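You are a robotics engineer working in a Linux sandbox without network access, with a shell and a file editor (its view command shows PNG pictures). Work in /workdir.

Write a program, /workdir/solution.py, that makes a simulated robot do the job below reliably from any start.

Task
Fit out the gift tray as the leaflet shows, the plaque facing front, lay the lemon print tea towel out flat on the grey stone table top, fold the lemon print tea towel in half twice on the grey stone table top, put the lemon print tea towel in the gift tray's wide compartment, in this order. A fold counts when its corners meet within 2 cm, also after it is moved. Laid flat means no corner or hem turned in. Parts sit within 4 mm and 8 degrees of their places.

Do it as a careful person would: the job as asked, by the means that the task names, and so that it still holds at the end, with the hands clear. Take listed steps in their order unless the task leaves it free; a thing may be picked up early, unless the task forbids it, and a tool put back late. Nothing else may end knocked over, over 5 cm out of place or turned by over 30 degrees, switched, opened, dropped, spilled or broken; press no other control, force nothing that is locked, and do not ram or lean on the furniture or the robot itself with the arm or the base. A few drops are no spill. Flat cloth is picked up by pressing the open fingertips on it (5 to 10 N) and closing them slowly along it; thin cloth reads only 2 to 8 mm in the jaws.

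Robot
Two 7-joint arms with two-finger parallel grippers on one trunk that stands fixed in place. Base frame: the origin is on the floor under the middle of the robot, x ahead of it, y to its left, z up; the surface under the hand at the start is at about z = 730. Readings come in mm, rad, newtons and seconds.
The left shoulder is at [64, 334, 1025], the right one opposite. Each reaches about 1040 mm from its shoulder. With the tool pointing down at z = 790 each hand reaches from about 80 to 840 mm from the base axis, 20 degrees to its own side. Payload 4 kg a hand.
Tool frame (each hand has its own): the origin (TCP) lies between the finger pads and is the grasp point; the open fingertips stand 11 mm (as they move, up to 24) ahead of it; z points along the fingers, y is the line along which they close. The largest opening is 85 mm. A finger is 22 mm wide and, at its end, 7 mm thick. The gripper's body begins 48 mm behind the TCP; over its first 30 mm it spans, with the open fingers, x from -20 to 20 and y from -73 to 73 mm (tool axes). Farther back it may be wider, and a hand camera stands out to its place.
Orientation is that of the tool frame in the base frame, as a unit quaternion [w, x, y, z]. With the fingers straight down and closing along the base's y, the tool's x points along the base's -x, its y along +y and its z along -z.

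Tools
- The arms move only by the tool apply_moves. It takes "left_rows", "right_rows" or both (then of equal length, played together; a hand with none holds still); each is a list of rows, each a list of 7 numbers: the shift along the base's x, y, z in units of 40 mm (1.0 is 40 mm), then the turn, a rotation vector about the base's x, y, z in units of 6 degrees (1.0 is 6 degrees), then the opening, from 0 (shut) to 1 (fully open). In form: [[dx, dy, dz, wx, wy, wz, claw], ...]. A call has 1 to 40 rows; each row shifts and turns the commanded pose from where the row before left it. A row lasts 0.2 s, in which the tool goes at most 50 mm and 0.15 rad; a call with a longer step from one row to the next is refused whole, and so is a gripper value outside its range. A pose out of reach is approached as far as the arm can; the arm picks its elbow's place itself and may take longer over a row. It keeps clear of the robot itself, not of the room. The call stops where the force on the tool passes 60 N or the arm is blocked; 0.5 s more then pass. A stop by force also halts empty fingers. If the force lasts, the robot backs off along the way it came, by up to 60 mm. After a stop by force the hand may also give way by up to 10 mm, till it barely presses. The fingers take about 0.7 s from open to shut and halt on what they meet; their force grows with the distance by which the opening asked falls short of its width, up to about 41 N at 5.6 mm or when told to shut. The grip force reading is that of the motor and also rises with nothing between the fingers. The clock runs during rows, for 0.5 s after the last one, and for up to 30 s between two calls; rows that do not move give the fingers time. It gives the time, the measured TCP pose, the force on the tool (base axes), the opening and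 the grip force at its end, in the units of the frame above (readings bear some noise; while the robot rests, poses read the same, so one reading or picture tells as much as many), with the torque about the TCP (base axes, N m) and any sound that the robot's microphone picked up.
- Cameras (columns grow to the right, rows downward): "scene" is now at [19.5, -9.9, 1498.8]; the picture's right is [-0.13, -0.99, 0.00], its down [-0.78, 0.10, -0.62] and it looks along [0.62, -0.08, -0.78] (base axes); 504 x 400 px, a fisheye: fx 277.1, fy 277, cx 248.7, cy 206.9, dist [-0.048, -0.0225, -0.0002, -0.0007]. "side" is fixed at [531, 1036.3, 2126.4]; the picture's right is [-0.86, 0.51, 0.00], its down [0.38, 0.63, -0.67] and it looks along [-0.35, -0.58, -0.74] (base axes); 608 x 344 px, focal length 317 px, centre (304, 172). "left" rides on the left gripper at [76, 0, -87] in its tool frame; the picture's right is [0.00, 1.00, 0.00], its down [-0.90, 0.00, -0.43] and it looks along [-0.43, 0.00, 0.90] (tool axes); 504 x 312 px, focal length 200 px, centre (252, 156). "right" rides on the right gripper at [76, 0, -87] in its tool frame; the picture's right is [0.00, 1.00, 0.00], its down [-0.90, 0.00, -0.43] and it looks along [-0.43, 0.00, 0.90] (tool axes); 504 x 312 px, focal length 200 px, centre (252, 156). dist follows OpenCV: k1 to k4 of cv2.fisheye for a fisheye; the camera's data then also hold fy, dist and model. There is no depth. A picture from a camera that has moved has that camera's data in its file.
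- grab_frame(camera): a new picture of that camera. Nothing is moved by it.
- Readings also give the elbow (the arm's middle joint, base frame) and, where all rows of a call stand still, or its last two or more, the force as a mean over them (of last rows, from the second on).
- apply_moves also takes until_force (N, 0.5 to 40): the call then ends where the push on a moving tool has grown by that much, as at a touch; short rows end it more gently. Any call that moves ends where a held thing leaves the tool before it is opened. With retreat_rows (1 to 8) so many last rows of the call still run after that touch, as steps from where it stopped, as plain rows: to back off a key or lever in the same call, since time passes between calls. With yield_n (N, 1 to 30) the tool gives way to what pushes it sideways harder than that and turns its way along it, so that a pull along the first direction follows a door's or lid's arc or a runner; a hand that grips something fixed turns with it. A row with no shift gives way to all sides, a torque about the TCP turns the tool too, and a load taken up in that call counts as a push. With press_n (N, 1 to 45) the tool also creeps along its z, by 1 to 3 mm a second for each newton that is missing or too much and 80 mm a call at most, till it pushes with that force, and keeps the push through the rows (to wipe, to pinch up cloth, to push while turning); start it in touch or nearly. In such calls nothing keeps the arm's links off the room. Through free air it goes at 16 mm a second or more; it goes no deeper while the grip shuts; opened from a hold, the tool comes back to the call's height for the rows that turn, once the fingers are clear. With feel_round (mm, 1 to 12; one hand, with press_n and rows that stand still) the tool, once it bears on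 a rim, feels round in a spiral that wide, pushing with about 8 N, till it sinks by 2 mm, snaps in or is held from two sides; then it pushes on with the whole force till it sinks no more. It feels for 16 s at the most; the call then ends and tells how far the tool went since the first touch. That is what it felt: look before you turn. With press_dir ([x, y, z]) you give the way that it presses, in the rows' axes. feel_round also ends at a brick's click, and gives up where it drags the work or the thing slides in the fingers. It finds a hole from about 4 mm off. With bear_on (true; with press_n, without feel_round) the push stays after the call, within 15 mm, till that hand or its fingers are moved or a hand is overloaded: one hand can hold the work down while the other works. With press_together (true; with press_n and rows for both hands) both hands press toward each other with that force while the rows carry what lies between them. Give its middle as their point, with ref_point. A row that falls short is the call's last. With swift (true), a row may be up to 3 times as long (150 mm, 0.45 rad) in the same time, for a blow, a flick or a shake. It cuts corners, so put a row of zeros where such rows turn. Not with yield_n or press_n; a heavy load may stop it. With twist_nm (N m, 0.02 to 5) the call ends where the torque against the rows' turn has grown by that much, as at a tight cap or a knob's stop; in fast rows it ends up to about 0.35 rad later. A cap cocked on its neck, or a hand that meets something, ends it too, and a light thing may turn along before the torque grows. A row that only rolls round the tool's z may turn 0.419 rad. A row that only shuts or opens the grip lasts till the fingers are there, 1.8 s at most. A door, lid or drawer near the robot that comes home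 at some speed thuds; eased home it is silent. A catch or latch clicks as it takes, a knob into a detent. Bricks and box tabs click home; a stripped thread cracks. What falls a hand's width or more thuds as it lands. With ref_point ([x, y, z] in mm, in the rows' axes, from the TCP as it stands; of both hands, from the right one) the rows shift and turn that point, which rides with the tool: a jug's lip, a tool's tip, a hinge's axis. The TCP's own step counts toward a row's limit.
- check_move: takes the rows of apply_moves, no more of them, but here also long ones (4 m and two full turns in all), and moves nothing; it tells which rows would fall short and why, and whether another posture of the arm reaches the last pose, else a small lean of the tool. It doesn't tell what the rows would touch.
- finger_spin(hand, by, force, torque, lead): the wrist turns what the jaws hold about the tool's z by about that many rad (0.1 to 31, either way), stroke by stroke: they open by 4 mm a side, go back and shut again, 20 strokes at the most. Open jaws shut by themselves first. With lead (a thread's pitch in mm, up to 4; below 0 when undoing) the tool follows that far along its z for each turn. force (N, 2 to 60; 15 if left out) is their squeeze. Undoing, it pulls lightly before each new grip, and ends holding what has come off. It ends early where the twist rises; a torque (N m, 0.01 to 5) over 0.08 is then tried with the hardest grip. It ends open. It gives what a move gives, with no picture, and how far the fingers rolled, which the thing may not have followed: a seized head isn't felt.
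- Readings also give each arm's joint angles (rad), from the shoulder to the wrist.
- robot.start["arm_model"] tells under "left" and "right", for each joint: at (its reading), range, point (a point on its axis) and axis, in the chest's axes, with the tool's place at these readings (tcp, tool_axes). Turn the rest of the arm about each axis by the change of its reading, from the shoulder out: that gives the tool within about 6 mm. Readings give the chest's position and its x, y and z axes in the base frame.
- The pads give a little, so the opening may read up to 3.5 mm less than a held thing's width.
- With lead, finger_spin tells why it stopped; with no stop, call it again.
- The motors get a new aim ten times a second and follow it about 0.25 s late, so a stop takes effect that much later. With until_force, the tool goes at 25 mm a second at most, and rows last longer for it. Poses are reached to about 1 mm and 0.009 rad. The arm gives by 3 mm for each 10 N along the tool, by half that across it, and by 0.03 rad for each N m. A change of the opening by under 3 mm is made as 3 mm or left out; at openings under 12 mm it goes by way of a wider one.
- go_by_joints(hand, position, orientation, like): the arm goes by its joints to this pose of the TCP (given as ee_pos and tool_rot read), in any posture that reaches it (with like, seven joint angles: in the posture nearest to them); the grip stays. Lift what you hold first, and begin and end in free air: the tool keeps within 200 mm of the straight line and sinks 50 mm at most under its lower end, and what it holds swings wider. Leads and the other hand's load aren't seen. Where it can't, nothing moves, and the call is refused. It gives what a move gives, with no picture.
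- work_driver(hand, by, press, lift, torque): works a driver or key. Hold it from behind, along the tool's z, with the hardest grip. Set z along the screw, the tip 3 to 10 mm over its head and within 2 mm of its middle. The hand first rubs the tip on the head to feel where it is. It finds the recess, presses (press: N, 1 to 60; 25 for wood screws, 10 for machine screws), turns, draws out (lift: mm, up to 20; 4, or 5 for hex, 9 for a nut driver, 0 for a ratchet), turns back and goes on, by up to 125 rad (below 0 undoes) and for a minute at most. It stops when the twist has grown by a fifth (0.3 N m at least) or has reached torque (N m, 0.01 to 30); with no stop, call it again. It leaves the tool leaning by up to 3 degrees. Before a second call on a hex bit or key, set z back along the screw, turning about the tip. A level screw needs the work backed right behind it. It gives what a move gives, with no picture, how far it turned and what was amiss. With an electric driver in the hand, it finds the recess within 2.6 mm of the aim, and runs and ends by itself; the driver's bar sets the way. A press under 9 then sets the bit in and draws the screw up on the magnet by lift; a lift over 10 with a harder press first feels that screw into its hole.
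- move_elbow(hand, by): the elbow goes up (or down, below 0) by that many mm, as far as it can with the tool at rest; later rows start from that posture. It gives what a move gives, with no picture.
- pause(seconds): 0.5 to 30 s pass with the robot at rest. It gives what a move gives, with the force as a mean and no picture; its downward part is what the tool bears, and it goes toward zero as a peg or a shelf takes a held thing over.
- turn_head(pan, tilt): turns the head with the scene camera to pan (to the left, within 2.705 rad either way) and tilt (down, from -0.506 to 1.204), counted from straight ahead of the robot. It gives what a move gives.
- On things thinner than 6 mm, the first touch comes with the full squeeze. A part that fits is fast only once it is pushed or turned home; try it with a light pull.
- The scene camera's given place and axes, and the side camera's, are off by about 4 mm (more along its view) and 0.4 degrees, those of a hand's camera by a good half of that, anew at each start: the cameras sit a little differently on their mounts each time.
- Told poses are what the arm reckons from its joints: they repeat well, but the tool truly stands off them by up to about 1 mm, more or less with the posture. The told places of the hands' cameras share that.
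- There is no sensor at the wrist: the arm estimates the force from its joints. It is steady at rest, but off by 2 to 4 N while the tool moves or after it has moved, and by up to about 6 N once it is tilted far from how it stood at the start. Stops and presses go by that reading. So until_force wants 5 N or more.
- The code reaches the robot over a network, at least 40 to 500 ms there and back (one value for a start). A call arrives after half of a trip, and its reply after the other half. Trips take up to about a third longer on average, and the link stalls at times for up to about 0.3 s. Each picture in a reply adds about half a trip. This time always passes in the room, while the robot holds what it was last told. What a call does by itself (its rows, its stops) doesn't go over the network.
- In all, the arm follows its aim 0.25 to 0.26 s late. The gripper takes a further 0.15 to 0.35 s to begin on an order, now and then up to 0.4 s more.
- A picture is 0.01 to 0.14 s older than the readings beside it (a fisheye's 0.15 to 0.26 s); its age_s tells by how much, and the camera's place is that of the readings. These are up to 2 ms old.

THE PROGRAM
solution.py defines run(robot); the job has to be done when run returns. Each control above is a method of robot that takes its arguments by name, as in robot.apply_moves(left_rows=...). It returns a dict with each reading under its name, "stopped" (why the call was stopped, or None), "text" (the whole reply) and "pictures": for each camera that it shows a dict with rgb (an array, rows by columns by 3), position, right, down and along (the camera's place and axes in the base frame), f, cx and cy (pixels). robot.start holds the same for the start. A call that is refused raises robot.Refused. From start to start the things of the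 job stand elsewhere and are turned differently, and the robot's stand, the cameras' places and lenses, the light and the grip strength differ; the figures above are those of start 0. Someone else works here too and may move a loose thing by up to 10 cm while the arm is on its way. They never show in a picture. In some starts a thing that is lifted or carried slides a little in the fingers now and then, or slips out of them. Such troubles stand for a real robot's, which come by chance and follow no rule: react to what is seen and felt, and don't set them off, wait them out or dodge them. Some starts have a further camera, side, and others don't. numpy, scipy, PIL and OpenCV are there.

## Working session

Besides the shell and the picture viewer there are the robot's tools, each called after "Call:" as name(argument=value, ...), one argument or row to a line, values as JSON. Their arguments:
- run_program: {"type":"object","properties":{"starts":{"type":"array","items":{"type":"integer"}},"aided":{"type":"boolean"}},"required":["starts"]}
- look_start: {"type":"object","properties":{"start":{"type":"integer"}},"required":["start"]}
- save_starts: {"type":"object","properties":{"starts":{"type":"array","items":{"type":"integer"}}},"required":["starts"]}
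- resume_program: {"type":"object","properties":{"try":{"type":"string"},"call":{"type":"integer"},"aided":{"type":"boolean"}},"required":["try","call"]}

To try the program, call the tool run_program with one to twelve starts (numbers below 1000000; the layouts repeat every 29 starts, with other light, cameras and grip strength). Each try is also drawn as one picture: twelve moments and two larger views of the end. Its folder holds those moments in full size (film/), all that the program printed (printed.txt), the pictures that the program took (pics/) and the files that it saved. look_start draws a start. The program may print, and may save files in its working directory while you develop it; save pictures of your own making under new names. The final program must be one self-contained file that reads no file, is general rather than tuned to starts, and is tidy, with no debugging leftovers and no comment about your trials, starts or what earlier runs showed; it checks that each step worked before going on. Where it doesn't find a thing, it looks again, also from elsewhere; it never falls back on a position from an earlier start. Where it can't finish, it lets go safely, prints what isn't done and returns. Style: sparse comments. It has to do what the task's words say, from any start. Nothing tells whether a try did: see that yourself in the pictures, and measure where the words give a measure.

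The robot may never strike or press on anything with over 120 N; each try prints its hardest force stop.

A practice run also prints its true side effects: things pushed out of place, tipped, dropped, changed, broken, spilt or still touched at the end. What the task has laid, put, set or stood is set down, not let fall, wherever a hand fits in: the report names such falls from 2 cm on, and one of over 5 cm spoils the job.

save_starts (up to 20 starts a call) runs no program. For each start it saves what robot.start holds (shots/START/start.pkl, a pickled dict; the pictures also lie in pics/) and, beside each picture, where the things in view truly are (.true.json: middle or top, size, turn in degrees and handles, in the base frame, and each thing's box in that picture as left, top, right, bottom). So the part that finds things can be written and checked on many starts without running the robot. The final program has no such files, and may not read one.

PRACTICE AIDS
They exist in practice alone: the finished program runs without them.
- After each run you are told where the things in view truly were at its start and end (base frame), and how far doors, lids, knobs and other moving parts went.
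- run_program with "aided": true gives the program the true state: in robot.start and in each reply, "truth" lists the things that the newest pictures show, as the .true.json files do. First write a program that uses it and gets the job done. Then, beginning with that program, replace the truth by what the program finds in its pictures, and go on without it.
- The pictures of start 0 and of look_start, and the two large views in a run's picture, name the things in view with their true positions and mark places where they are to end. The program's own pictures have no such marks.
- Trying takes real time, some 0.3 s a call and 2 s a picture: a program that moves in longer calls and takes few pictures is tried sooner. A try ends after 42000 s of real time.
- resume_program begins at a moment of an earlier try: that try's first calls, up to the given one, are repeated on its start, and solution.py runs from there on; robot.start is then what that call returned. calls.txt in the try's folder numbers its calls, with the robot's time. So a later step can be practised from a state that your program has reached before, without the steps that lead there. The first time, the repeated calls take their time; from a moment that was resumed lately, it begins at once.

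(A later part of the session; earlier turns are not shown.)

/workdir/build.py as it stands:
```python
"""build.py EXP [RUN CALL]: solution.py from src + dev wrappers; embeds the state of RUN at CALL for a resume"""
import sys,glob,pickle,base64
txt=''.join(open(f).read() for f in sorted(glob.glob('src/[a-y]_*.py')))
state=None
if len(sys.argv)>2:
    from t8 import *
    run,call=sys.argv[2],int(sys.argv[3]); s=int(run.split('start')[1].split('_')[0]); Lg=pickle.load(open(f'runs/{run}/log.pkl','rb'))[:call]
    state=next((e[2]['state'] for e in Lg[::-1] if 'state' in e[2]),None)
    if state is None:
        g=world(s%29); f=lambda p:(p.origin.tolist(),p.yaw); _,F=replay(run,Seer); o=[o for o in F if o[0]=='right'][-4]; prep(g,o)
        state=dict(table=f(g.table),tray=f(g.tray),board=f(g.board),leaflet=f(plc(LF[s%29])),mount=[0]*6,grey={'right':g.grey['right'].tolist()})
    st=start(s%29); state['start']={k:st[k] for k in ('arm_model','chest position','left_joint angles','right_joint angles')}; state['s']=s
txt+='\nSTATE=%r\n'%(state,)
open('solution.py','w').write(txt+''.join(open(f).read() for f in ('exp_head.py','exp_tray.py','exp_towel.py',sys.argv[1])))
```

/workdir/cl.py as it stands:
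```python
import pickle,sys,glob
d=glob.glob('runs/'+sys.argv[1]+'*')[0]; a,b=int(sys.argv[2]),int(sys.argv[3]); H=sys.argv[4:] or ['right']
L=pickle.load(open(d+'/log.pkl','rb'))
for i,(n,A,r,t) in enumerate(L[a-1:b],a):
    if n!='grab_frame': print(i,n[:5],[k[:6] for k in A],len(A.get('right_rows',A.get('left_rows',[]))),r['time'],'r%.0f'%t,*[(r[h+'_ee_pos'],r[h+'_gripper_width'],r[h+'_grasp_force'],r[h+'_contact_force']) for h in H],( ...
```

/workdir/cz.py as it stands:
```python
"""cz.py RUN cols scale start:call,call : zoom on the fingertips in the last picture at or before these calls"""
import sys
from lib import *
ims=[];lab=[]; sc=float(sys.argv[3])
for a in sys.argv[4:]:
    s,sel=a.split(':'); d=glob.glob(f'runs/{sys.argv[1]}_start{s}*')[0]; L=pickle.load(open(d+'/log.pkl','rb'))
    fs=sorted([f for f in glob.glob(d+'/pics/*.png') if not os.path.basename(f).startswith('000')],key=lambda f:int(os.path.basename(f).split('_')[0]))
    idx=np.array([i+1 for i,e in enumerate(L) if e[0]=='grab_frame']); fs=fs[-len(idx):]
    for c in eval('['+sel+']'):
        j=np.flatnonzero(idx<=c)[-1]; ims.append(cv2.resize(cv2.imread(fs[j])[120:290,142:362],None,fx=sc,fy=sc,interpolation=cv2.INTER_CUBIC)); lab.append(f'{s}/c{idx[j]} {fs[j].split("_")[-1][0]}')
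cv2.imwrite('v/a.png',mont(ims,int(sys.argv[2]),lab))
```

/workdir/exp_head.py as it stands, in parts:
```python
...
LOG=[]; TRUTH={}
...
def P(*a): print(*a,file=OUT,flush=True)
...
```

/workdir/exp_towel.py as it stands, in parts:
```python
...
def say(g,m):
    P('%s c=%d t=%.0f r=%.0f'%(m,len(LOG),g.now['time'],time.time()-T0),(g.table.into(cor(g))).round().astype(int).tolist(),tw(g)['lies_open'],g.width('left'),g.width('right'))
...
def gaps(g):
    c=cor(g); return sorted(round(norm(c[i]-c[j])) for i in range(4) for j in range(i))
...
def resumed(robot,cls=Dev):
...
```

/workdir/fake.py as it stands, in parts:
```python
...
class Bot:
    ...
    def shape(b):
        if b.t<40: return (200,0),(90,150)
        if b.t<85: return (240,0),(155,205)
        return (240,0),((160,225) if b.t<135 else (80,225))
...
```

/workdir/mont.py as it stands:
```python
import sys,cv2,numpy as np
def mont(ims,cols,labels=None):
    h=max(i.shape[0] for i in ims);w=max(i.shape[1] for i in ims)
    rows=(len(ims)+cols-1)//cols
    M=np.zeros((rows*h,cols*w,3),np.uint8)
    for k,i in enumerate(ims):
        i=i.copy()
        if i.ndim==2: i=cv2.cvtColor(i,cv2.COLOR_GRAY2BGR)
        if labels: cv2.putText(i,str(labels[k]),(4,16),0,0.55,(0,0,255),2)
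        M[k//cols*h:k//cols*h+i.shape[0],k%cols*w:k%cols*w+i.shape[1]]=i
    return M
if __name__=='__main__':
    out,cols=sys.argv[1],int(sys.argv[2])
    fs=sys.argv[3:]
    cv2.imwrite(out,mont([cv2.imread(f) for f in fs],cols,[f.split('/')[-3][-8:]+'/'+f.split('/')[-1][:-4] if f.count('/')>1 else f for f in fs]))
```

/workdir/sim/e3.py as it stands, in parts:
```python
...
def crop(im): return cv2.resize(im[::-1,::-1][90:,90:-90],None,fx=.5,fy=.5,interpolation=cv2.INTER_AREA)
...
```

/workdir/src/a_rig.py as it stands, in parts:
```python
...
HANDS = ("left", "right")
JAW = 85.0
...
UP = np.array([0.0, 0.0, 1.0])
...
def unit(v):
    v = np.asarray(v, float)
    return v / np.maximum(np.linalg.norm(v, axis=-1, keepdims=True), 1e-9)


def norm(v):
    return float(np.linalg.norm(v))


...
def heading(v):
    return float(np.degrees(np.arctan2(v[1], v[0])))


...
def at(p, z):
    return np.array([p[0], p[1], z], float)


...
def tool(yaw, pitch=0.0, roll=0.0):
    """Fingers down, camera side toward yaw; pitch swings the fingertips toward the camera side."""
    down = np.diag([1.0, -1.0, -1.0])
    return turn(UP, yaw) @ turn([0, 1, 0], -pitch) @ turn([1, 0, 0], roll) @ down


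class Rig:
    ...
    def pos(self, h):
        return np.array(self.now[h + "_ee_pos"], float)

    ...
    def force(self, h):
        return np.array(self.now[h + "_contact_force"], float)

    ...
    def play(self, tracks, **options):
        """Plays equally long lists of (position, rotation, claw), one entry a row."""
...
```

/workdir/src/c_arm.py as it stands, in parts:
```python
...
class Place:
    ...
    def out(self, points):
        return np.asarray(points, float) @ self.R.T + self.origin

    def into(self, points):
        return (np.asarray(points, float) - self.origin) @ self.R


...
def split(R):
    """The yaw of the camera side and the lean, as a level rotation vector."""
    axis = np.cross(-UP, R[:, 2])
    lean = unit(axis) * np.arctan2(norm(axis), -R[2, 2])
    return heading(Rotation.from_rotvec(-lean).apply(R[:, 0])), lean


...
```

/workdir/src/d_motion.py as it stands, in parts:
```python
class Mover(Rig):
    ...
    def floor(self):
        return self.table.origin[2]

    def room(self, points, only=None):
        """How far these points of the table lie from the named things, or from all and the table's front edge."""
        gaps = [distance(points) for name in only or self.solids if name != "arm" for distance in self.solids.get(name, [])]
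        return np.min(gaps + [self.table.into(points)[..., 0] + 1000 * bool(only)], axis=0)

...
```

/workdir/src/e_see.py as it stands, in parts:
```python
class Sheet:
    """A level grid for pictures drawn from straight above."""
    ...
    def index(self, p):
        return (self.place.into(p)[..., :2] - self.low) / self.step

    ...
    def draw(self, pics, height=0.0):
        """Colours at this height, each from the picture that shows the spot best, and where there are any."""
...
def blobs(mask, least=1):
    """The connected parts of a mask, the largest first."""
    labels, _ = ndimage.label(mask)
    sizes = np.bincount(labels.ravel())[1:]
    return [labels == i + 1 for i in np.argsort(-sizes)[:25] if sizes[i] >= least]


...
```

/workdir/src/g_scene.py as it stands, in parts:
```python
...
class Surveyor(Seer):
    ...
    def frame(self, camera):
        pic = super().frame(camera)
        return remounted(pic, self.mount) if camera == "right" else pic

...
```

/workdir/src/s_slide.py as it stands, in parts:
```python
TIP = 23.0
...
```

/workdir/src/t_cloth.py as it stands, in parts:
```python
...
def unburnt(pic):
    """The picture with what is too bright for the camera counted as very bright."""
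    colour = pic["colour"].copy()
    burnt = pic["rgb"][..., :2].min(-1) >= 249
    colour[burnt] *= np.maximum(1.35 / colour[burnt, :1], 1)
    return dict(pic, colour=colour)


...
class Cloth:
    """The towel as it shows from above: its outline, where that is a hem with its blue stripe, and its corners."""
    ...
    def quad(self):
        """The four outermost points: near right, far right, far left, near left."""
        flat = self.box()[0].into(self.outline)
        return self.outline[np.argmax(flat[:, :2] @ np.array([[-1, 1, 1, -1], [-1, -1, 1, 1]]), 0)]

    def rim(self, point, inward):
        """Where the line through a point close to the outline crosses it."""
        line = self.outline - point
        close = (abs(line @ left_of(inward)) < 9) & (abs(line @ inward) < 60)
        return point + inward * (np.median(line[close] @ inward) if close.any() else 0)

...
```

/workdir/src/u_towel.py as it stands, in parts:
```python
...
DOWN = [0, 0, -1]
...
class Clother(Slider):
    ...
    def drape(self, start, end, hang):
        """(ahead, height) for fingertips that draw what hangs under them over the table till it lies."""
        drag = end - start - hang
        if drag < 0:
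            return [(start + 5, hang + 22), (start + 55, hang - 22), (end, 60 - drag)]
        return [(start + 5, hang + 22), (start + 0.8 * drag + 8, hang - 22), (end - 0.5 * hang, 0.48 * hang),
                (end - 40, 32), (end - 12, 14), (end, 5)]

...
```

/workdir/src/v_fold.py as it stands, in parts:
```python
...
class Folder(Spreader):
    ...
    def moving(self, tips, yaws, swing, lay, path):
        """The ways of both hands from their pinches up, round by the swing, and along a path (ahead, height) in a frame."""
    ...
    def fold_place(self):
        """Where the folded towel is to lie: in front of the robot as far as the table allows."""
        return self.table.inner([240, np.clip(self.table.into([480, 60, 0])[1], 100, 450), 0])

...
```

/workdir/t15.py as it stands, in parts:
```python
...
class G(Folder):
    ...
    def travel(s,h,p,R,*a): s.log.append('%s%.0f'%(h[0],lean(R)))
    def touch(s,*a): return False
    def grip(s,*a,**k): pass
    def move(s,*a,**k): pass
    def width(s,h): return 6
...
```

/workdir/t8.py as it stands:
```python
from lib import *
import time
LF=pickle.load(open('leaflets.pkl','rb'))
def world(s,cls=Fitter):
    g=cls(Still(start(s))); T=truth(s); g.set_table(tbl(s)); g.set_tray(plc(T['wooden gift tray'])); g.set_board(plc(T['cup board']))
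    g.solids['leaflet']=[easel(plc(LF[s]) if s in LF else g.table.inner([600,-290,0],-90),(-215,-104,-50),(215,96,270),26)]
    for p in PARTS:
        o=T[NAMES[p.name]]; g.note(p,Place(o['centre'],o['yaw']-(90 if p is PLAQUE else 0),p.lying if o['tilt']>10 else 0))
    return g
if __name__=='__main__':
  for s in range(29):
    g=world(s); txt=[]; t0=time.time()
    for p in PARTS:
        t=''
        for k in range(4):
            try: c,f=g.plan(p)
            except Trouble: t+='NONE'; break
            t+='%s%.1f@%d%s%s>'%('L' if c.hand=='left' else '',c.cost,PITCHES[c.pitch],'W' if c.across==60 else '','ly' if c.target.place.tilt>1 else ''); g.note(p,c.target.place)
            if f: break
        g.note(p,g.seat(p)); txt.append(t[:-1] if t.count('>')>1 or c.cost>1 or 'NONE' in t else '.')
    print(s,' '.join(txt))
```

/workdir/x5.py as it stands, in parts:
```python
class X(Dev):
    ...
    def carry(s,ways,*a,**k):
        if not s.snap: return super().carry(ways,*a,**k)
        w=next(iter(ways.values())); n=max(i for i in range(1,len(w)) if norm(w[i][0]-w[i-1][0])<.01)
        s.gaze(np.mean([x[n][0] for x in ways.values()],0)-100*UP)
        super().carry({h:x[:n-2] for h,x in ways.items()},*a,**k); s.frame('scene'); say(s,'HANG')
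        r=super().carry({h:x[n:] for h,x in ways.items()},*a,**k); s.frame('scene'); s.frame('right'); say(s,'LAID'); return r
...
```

View /workdir/v/a.png

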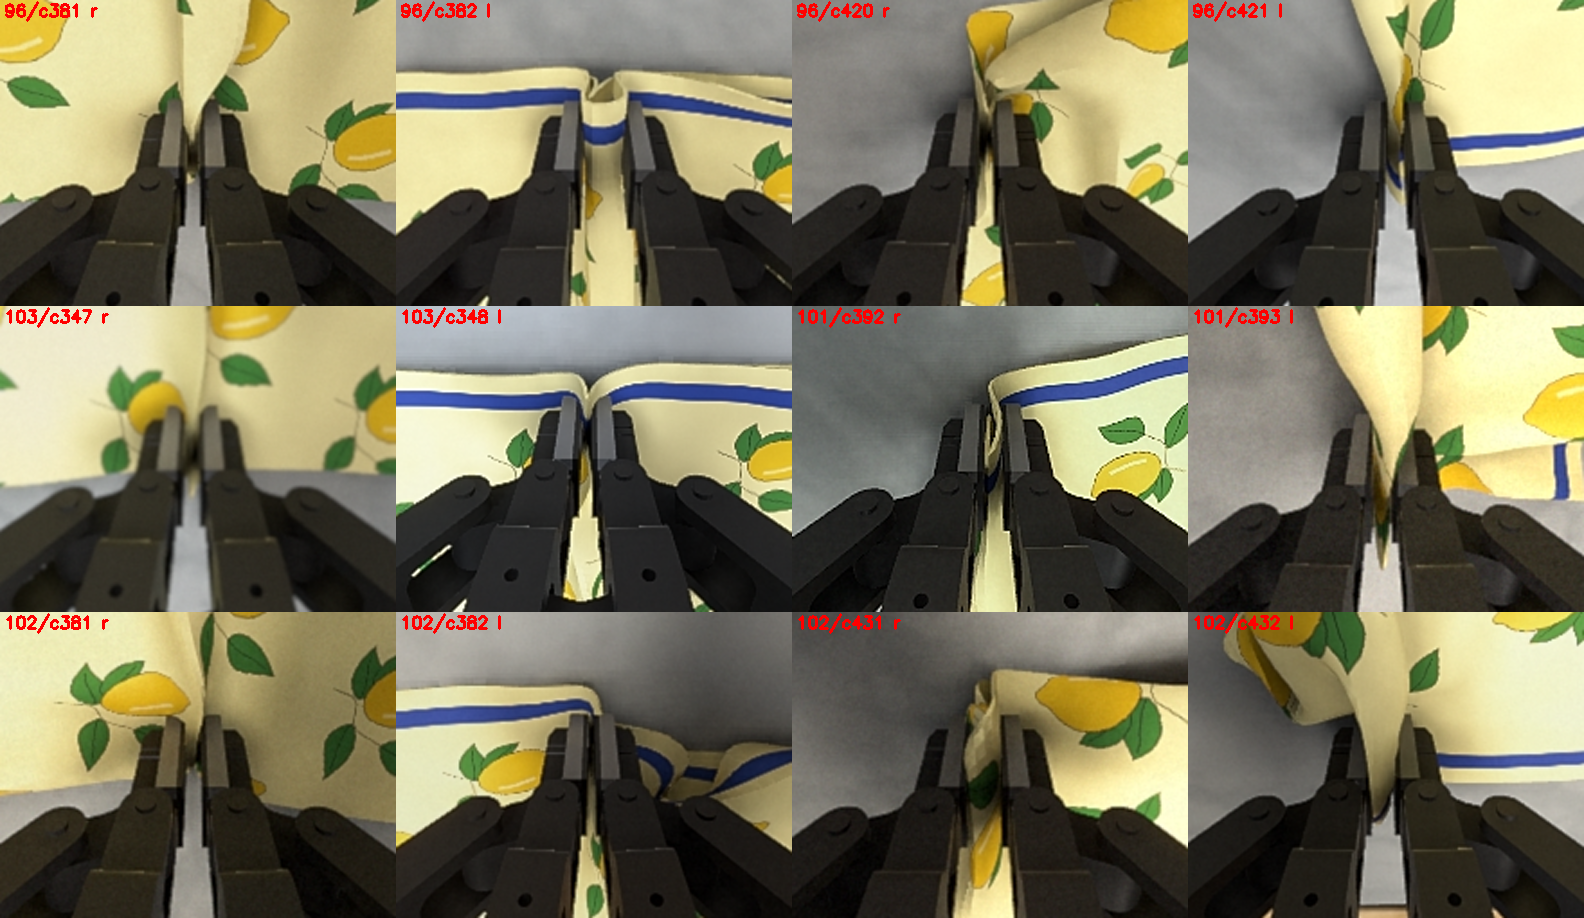

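```bash
cd /workdir && cat cloths.py; python - <<'E'
from cloths import *
ims=[];lab=[]
for d in sorted(glob.glob('runs/023*'))+sorted(glob.glob('runs/022*'))[:8]:
    L=pickle.load(open(d+'/log.pkl','rb')); im=cv2.imread(d+'/cloth_01.png')
    hsv=cv2.cvtColor(im,cv2.COLOR_BGR2HSV); m=((hsv[...,0]>22)&(hsv[...,0]<60)&(hsv[...,1]>50)); m=blobs(m)[0]; y,x=np.round(np.argwhere(m).mean(0)).astype(int)
    im=np.pad(im,((120,120),(120,120),(0,0)))[y+10:y+220,x+10:x+230]
    ims.append(cv2.resize(im,None,fx=1.45,fy=1.45,interpolation=cv2.INTER_CUBIC)); lab.append(d.split('start')[1])
cv2.imwrite('v/a.png',mont(ims,5,lab))
E
```

```text
from t8 import *
import re
def cloths(run,sel=None):
    """(n, g, cloth, true corners) for each cloth view of a run"""
    s=int(run.split('start')[1].split('_')[0]); g,F=replay(run,Folder); L=pickle.load(open(f'runs/{run}/log.pkl','rb')); idx=[i+1 for i,e in enumerate(L) if e[0]=='grab_frame']
    for n,h,c in re.findall(r'S(\d+)([lr]) .*? c=(\d+)',open(f'runs/{run}/out.txt').read()):
        if sel and int(n) not in sel: continue
        j=idx.index(int(c)); S=L[int(c)-1][2]['state']; js=[j]
        while len(js)<3 and F[js[0]-1][0][0]==h and all(e[0]!='apply_moves' or list(e[1])==[F[j][0]+'_rows'] and e[2][F[j][0]+'_ee_pos'][2]>870 for e in L[idx[js[0]-1]:idx[js[0]]]) and idx[js[0]]-idx[js[0]-1]<4: js.insert(0,js[0]-1)
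        g.set_table(Place(*S['table'])); g.set_tray(Place(*S['tray'])); g.set_board(Place(*S['board'])); g.solids["leaflet"]=[easel(Place(*S['leaflet']),(-215,-104,-50),(215,96,270),26)]
        g.grey={k:np.array(v) for k,v in S['grey'].items()}; g.bed,g.run_out=Place(*S['bed']),S['run_out']
        pics=[unburnt(remounted(prep(g,F[k]),np.array(S['mount'])*(h=='r'))) for k in js]; g.aim={x:g.pose(x) for x in HANDS}; g.pics=pics
        sheet=Sheet(g.table,(-40,-340),(620,640),1.5); allowed=(g.room(sheet.points+2*UP)>0)|(g.table.into(sheet.points)[...,0]<1)
        T=[t for e in L[:int(c)] for t in e[2].get('truth') or [] if 'towel' in t['name']]
        yield int(n),g,Cloth(sheet,*sheet.draw(pics,3),allowed),np.array(T[-1]['own_corners']) if T else []
def show(c,tc=(),half=190,scale=1):
    im=np.clip(c.colour*150,0,255).astype(np.uint8)[...,::-1].copy(); im[~c.seen]//=3; ix=lambda p:tuple(int(v) for v in np.round(c.sheet.index(p)[::-1]))
    for p,h in zip(c.outline,c.hemmed):
        if not h: cv2.circle(im,ix(p),1,(255,0,255),-1)
    for n in c.tips: cv2.circle(im,ix(n.tip),7,(0,0,255) if n.true else (255,255,255),1)
    for p in tc: cv2.drawMarker(im,ix(p),(0,0,0),cv2.MARKER_TILTED_CROSS,9,1)
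    return im,ix,lambda im:cv2.resize(cv2.getRectSubPix(im,(2*half,int(1.6*half)),tuple(map(float,ix(c.box()[0].origin))))[::-1,::-1],None,fx=scale,fy=scale,interpolation=cv2.INTER_AREA)
```

View /workdir/v/a.png

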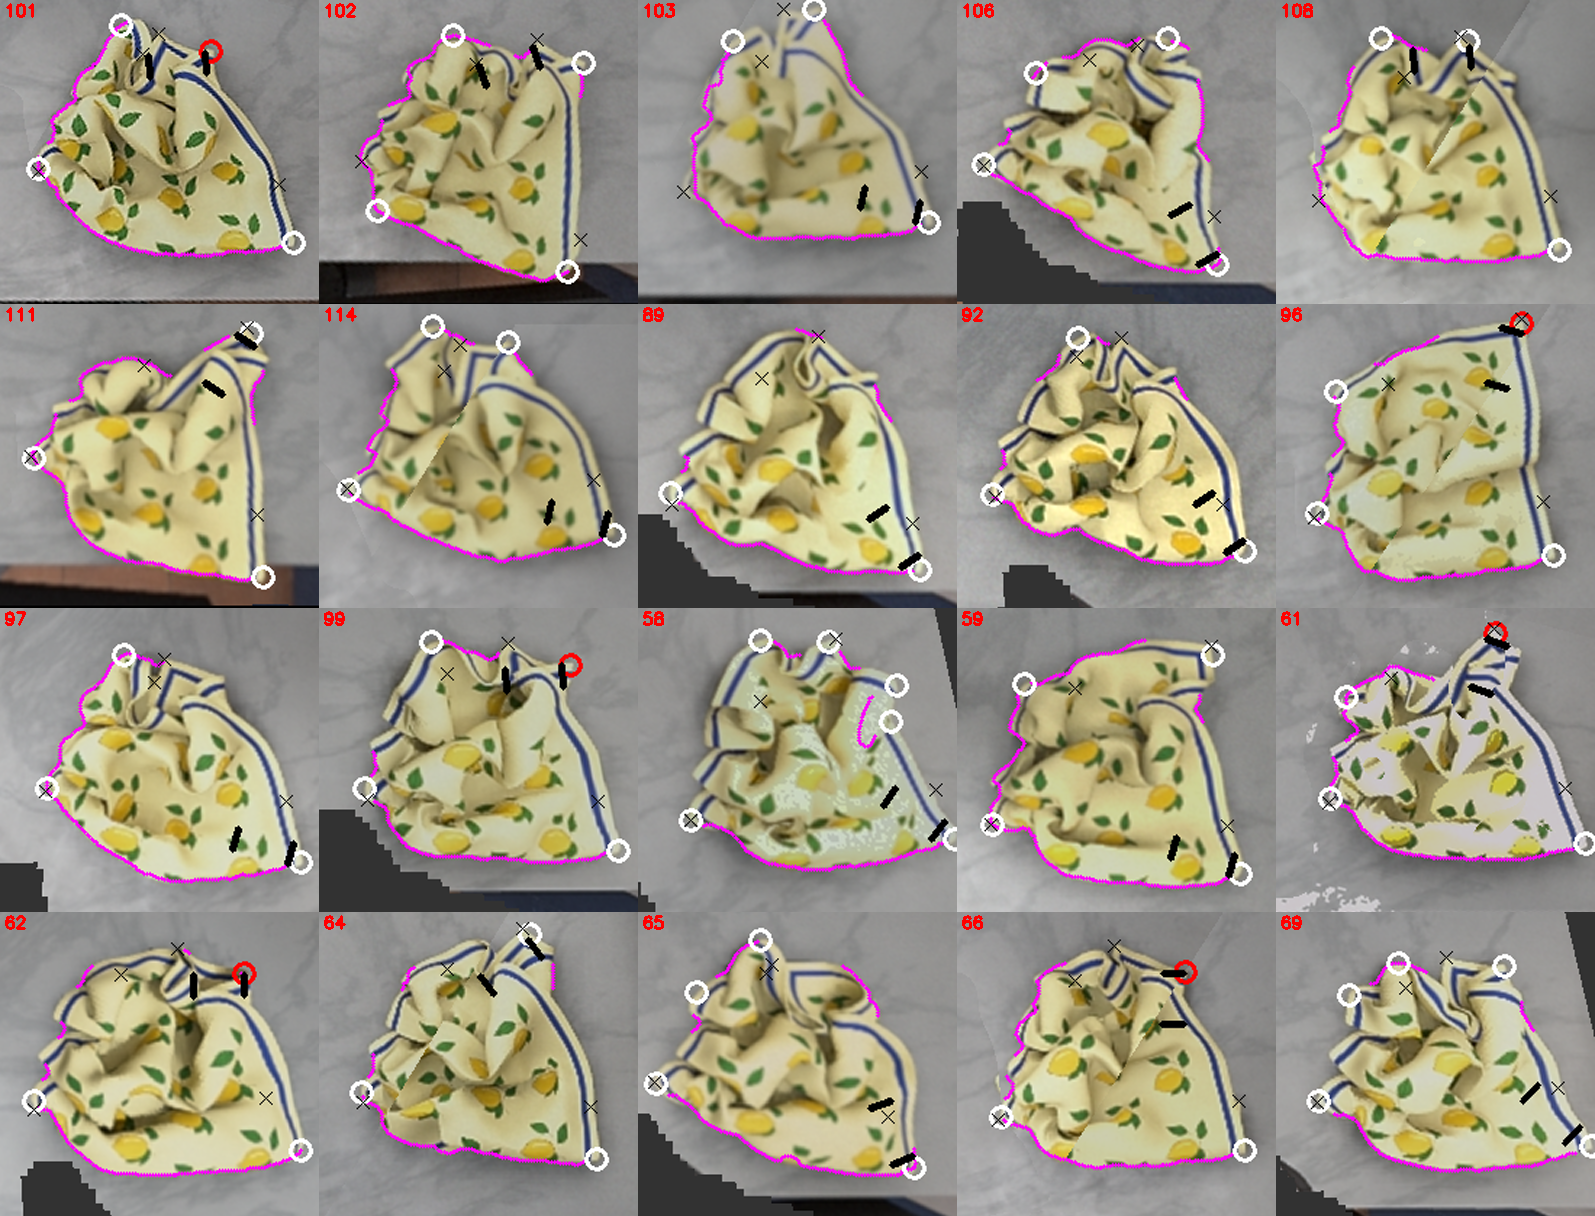

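```bash
cd /workdir && python - <<'E'
import cv2,glob,numpy as np
a=cv2.imread('start0/pics/000_side.png'); a=cv2.resize(a[60:344,120:520],None,fx=2,fy=2,interpolation=cv2.INTER_CUBIC)
fs=sorted(glob.glob('runs/023_start103/film/*')); print(fs[-4:]); b=cv2.imread(fs[7]); print(b.shape); b=cv2.resize(b,(int(b.shape[1]*568/b.shape[0]),568))
cv2.imwrite('v/a.png',np.hstack([a,b]))
E
```

```text
['runs/023_start103/film/08_662s.png', 'runs/023_start103/film/09_754s.png', 'runs/023_start103/film/10_809s.png', 'runs/023_start103/film/11_866s.png']
(400, 640, 3)
```

View /workdir/v/a.png

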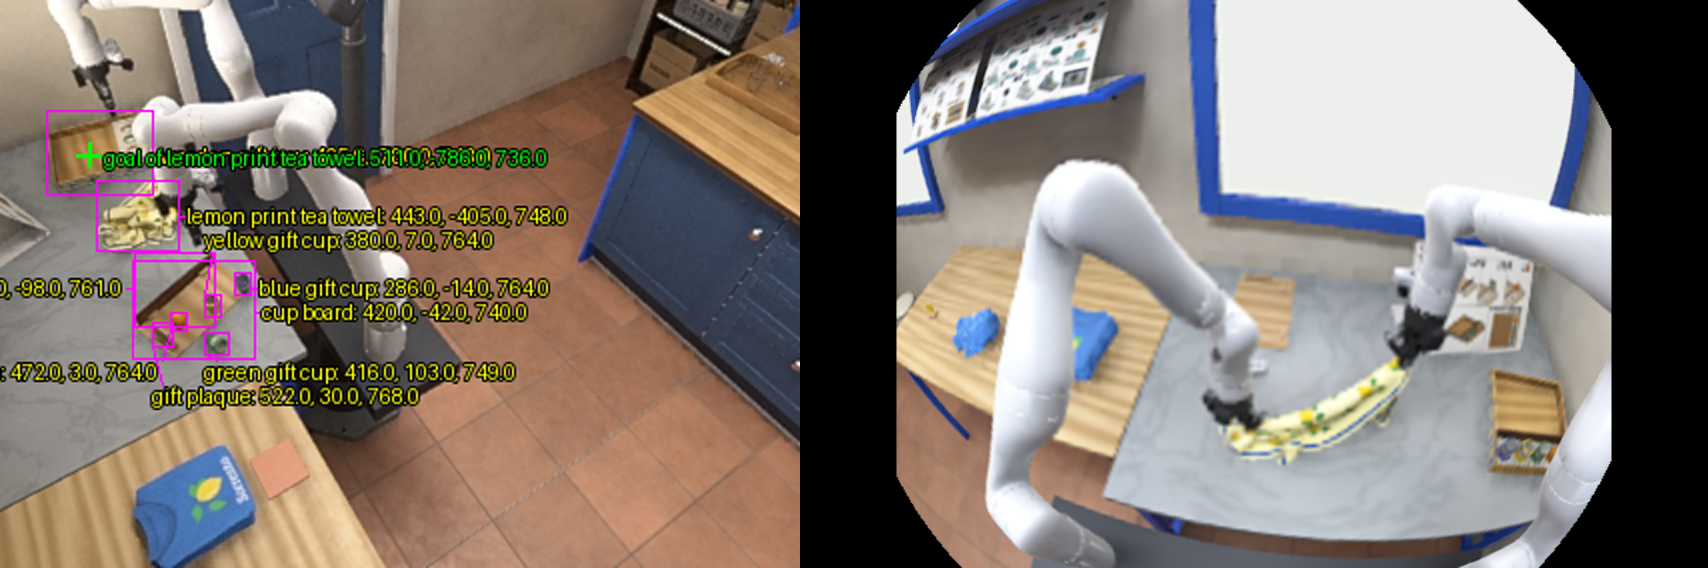

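```bash
cd /workdir && grep -B1 -A2 FOLD1 runs/022_start66/out.txt | cut -c1-200; python cl.py 022_start66 296 303 left right | cut -c1-200
cat > x6.py <<'E'
def probe(g,h,tip,yaw,opening,force,rows,pitch=0,stops=(0.5,1)):
    R=tool(yaw,pitch); p=at(tip,g.floor())+11*abs(R[2,0])*UP-TIP*R[:,2]
    g.travel(h,p+28*UP,R,g.floor()+130*(norm(g.pos(h)-p)>70),opening); g.touch(h,p-14*UP); out=[]; t0=0
    g.play({h:[(at(p,g.aim[h][0][2]),R,opening/JAW)]*4},press_n=force,press_dir=DOWN); g.frame(h); out.append((len(LOG),g.width(h),L(g.force(h)[2])))
    for t1 in stops:
        g.play({h:[(*g.aim[h],(1-t)*opening/JAW) for t in list(np.linspace(t0,t1,int(rows*(t1-t0))+1)[1:])+[t1]*2]},press_n=force,press_dir=DOWN); t0=t1
        g.frame(h); out.append((len(LOG),g.width(h),L(g.force(h)[2]),g.now[h+'_grasp_force']))
    P('probe',h,opening,force,rows,pitch,out); say(g,'')
def setup(robot):
    g=resumed(robot); sheet=Sheet(g.table,(-40,-340),(620,640),1.5)
    cloth=Cloth(sheet,*sheet.draw([unburnt(g.frame('right'))],3),g.room(sheet.points+2*UP)>0); a,b,c,d=cloth.quad()
    ends=((c+d)/2,(a+b)/2); inward=unit(ends[1]-ends[0]); rims=[cloth.rim(e,w) for e,w in zip(ends,(inward,-inward))]
    say(g,'start'); P(L(g.table.into(rims),0)); return g,cloth,rims,inward
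@guarded
def run(robot):
    g,cloth,rims,inward=setup(robot)
    probe(g,'right',rims[1]-22*inward,heading(inward),46,8,30)
    probe(g,'left',rims[0]+22*inward,heading(-inward),46,8,30)
E
python build.py x6.py 022_start66 $(grep -B1 FOLD1 runs/022_start66/out.txt | head -1 | sed 's/.* c=\([0-9]*\).*/\1/')
```

```text
S6r a=0.49 n=2 c=297 t=612 r=2228 [[400, -48, 2], [395, -48, 1], [81, -48, 1], [86, -50, 4]] 0.51 84.8 85.2
FOLD1 [318. 232.] [5, 6, 309, 314, 314, 319]
   pinch right 2.8/42 left 2.4/42
   carried [2.4, 2.4] span 184 
296 apply ['right_'] 7 612.5 r5 ([558.8, 333.6, 1053.8], 84.8, 0.1, [0.5, -1.5, 1.1]) ([332.5, -99.4, 1001.1], 85.2, 0.1, [0.4, 0.8, 1.9]) 
298 apply ['right_'] 17 617.0 r8 ([558.7, 333.7, 1053.9], 84.8, 0.1, [0.9, -1.0, 0.1]) ([507.9, -107.4, 777.4], 60.4, 0.1, [-0.6, -0.9, 2.0]) 
299 apply ['left_r'] 16 621.0 r7 ([502.7, 76.1, 781.2], 60.0, 0.1, [1.5, -2.1, 0.7]) ([507.7, -107.2, 776.9], 60.4, 0.0, [-0.8, -1.0, 1.6]) 
300 apply ['right_', 'until_'] 1 623.1 r8 ([502.7, 76.0, 781.7], 60.0, 0.0, [1.5, -2.0, 0.8]) ([508.0, -107.5, 751.7], 60.4, 0.6, [-0.3, -0.2, 3.4]) in row 1 (right hand): the force on the tool change
301 apply ['left_r', 'until_'] 1 625.4 r15 ([503.1, 75.5, 751.0], 60.0, 0.5, [0.7, -0.7, 2.0]) ([507.9, -107.6, 752.1], 60.4, 0.5, [-0.3, -0.3, 2.2]) in row 1 (left hand): the force on the tool change
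302 apply ['right_', 'left_r', 'press_', 'press_'] 18 630.1 r46 ([503.2, 76.4, 756.2], 2.4, 41.7, [-1.5, -0.7, 8.5]) ([511.5, -105.6, 756.6], 2.8, 41.6, [-0.7, 0.5, 7.3]) 
303 turn_ ['pan', 'tilt'] 0 631.6 r15 ([503.2, 76.3, 756.2], 2.4, 41.9, [-1.4, -0.4, 8.5]) ([511.1, -105.8, 756.6], 2.4, 41.7, [0.4, 0.1, 6.7]) 
```

Call:
resume_program(
  try="022_start66",
  call=297,
  aided=true,
)

```text
start 66: the program ran to its end; ended at 657 s after 18 calls; force stops 0; side effects: gt towel is still touched; picture: runs/024_start66/film.png
truly, at the start (base frame, mm): wooden gift tray middle [508.0, -489.0, 748.0], turned -85.0 degrees; tray divider middle [437.0, 225.0, 761.0], turned -87.0 degrees; blue gift cup middle [381.0, 287.0, 764.0], turned -87.0 degrees; yellow gift cup middle [433.0, 340.0, 764.0], turned -87.0 degrees; green gift cup middle [362.0, 355.0, 764.0], turned -169.0 degrees; citrus candle middle [491.0, 320.0, 764.0], turned -92.0 degrees; gift plaque middle [554.0, 319.0, 768.0], turned -87.0 degrees; lemon print tea towel middle [445.0, -79.0, 749.0], its own corners [[531.0, -48.0, 731.0], [384.0, 27.0, 731.0], [411.0, -221.0, 731.0], [568.0, -87.0, 736.0]], 30% lying open; grey stone table top top [663.0, -63.0, 730.0], turned 92.0 degrees; gift tray's wide compartment top [504.0, -444.0, 736.0], turned -85.0 degrees; cup board middle [433.0, 285.0, 740.0], turned -87.0 degrees
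truly, at the end (base frame, mm): wooden gift tray middle [504.0, -493.0, 748.0], turned -85.0 degrees; tray divider middle [508.0, -547.0, 759.0], turned -85.0 degrees; blue gift cup middle [416.0, -602.0, 764.0], turned 128.0 degrees; yellow gift cup middle [473.0, -596.0, 764.0], turned -172.0 degrees; green gift cup middle [531.0, -592.0, 764.0], turned 15.0 degrees; citrus candle middle [589.0, -587.0, 765.0], turned 137.0 degrees; gift plaque middle [628.0, -583.0, 768.0], turned -85.0 degrees; lemon print tea towel middle [498.0, -21.0, 733.0], its own corners [[640.0, -128.0, 733.0], [648.0, -118.0, 731.0], [368.0, -130.0, 731.0], [374.0, -131.0, 735.0]], 45% lying open; grey stone table top top [663.0, -63.0, 730.0], turned 92.0 degrees; gift tray's wide compartment top [500.0, -447.0, 736.0], turned -85.0 degrees; post board middle [598.0, 275.0, 464.0], turned -88.0 degrees
```

```bash
cd /workdir; cut -c1-250 runs/024*/out.txt
```

```text
start c=1 t=614 r=1788 [[400, -48, 2], [395, -48, 1], [81, -48, 1], [86, -50, 4]] 0.51 84.8 85.2
[[195.0, 170.0, 0.0], [194.0, -60.0, 0.0]]
probe right 46 8 30 0 [(5, 46.4, 7.3), (7, 21.6, 8.3, 1.9), (9, 2.0, 8.0, 41.7)]
 c=9 t=637 r=1903 [[371, -75, 3], [379, -66, 1], [102, -64, 1], [109, -64, 5]] 0.48 84.8 2.0
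probe left 46 8 30 0 [(13, 46.0, 7.6), (15, 20.8, 7.2, 0.0), (17, 3.6, 7.2, 42.0)]
 c=17 t=657 r=2048 [[372, -64, 3], [380, -54, 1], [100, -57, 1], [106, -59, 5]] 0.45 3.6 2.0
```

```bash
cd /workdir && python cz.py 024 3 2.2 66:5,7,9,13,15,17
```

```text
(no output)
```

View /workdir/v/a.png

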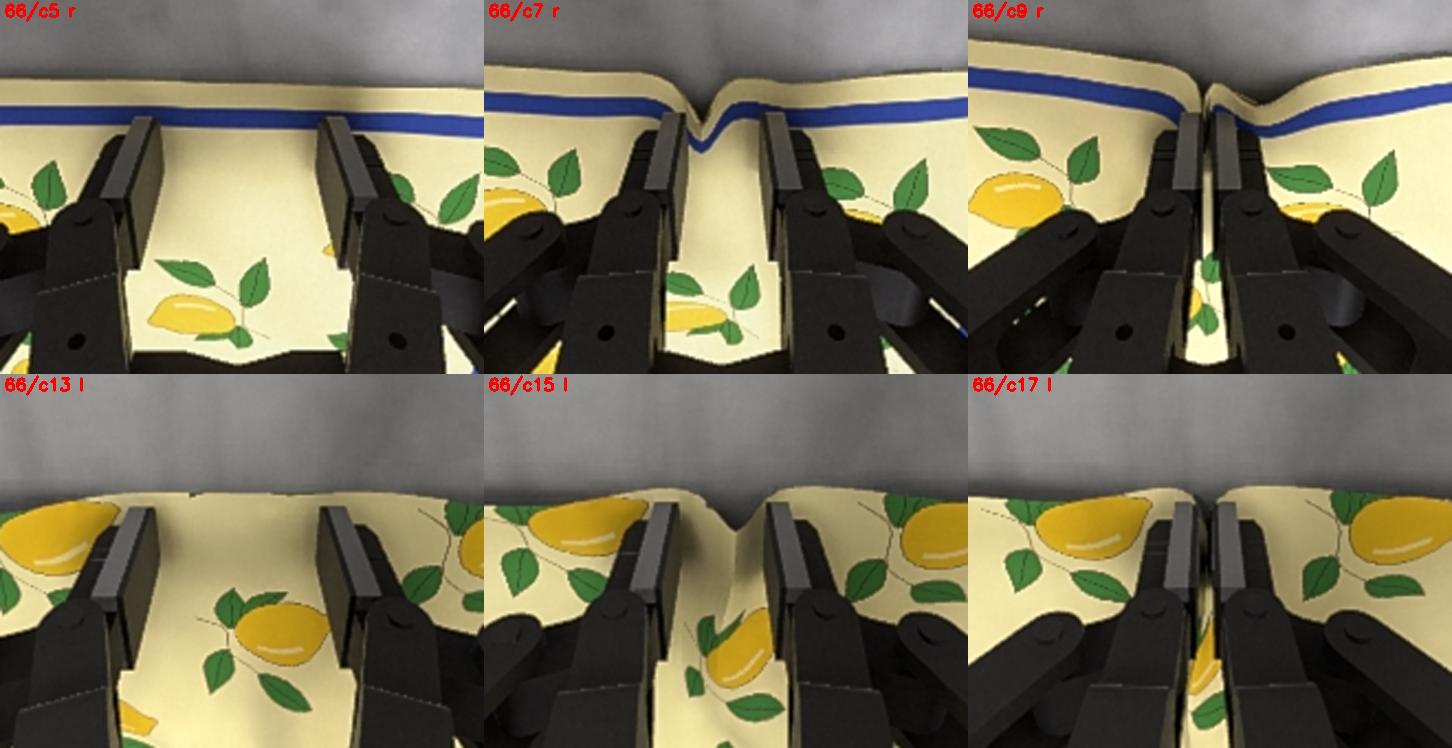

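```bash
cd /workdir && python - <<'E'
t=open('x6.py').read(); t=t[:t.index('@guarded')]
t+='''def snaps(g,m=''):
    for h in HANDS: g.frame(h)
    say(g,m)
def both(g,tips,yaws,opening,force,rows,wait=4,half=True):
    po={h:(at(tips[h],g.floor()+TIP),tool(yaws[h])) for h in HANDS[::-1]}
    for h,(p,R) in po.items(): g.travel(h,p+14*UP,R,g.floor()+130*(norm(g.pos(h)-p)>70),opening)
    for h,(p,R) in po.items(): g.touch(h,p-14*UP)
    ts=[0]*wait+list(np.linspace(0,1,rows+1)[1:])+[1]*2; k=wait+rows//2
    for part in (ts[:k],ts[k:]) if half else (ts,):
        g.play({h:[(at(p,g.aim[h][0][2]),R,(1-t)*opening/JAW) for t in part] for h,(p,R) in po.items()},press_n=force,press_dir=DOWN); snaps(g,'pinch')
'''
open('x6h.py','w').write(t)
E
cat x6h.py - > x6.py <<'E'
@guarded
def run(robot):
    g,cloth,rims,inward=setup(robot); tips={'left':rims[0]+22*inward,'right':rims[1]-22*inward}; yaws={'left':heading(-inward),'right':heading(inward)}
    both(g,tips,yaws,46,8,20)
    hang=137; path=[(-160,hang+55)]+g.drape(-160,hang-80,hang)
    g.carry(g.moving(tips,yaws,0,g.fold_place(),path),24); snaps(g,'laid')
    for o in (12,30): g.grip(HANDS,o,rows=2); snaps(g,'open')
    g.move({h:[(g.aim[h][0]+40*UP,None)] for h in HANDS},step=20); snaps(g,'up'); P(gaps(g))
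E
python build.py x6.py 022_start66 297
```

```text
(no output)
```

Call:
resume_program(
  try="022_start66",
  call=297,
  aided=true,
)

```text
start 66: the program ran to its end; ended at 655 s after 25 calls; force stops 0; side effects: none; picture: runs/025_start66/film.png
truly, at the start (base frame, mm): wooden gift tray middle [508.0, -489.0, 748.0], turned -85.0 degrees; tray divider middle [437.0, 225.0, 761.0], turned -87.0 degrees; blue gift cup middle [381.0, 287.0, 764.0], turned -87.0 degrees; yellow gift cup middle [433.0, 340.0, 764.0], turned -87.0 degrees; green gift cup middle [362.0, 355.0, 764.0], turned -169.0 degrees; citrus candle middle [491.0, 320.0, 764.0], turned -92.0 degrees; gift plaque middle [554.0, 319.0, 768.0], turned -87.0 degrees; lemon print tea towel middle [445.0, -79.0, 749.0], its own corners [[531.0, -48.0, 731.0], [384.0, 27.0, 731.0], [411.0, -221.0, 731.0], [568.0, -87.0, 736.0]], 30% lying open; grey stone table top top [663.0, -63.0, 730.0], turned 92.0 degrees; gift tray's wide compartment top [504.0, -444.0, 736.0], turned -85.0 degrees; cup board middle [433.0, 285.0, 740.0], turned -87.0 degrees
truly, at the end (base frame, mm): wooden gift tray middle [504.0, -493.0, 748.0], turned -85.0 degrees; tray divider middle [508.0, -547.0, 759.0], turned -85.0 degrees; blue gift cup middle [416.0, -602.0, 764.0], turned 128.0 degrees; yellow gift cup middle [473.0, -596.0, 764.0], turned -172.0 degrees; green gift cup middle [531.0, -592.0, 764.0], turned 15.0 degrees; lemon print tea towel middle [469.0, 89.0, 740.0], its own corners [[420.0, -41.0, 731.0], [429.0, 6.0, 731.0], [357.0, 130.0, 742.0], [452.0, -23.0, 735.0]], 30% lying open; grey stone table top top [663.0, -63.0, 730.0], turned 92.0 degrees;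 gift tray's wide compartment top [500.0, -447.0, 736.0], turned -85.0 degrees; post board middle [598.0, 275.0, 464.0], turned -88.0 degrees; cup board middle [888.0, 299.0, 740.0], turned -88.0 degrees
```

```bash
cd /workdir && cat > last.py <<'E'
"""last.py [cols scale]: log and fingertip zooms of the newest run"""
import sys,glob,cv2,os,subprocess
from mont import mont
d=sorted(glob.glob('runs/0*'))[-1]; print(d,subprocess.getoutput('date +%H:%M')); print(''.join(l[:170].rstrip().replace(', ',',')+'\n' for l in open(d+'/out.txt')))
fs=sorted([f for f in glob.glob(d+'/pics/*.png') if not os.path.basename(f).startswith('000')],key=lambda f:int(os.path.basename(f).split('_')[0]))[int(sys.argv[3]) if len(sys.argv)>3 else 1:]
sc=float(sys.argv[2]); crop=lambda f:cv2.imread(f)[115:285,142:362] if 'scene' in f else cv2.imread(f)[100:270,142:362]
cv2.imwrite('v/a.png',mont([cv2.resize(crop(f),None,fx=sc,fy=sc,interpolation=cv2.INTER_CUBIC) for f in fs],int(sys.argv[1]),[os.path.basename(f)[:5] for f in fs]))
E
python last.py 4 1.6
```

```text
runs/025_start66 05:38
start c=1 t=614 r=3 [[400,-48,2],[395,-48,1],[81,-48,1],[86,-50,4]] 0.51 84.8 85.2
[[195.0,170.0,0.0],[194.0,-60.0,0.0]]
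pinch c=8 t=631 r=83 [[390,-51,3],[388,-50,1],[90,-49,1],[101,-51,4]] 0.48 21.6 23.2
pinch c=11 t=636 r=143 [[366,-59,2],[387,-42,1],[88,-45,1],[96,-46,4]] 0.45 4.4 8.0
   carried [4.8,8.4] span 186
laid c=15 t=647 r=258 [[155,26,1],[168,75,1],[104,201,12],[197,43,5]] 0.3 4.8 8.4
open c=18 t=651 r=298 [[155,28,1],[168,75,1],[103,202,12],[193,48,4]] 0.3 12.0 10.8
open c=21 t=653 r=314 [[154,30,1],[165,77,1],[97,203,12],[184,49,3]] 0.29 29.6 30.0
up c=24 t=654 r=325 [[154,30,1],[165,77,1],[97,203,12],[187,47,5]] 0.3 29.6 30.0
[37,37,48,144,180,183]
```

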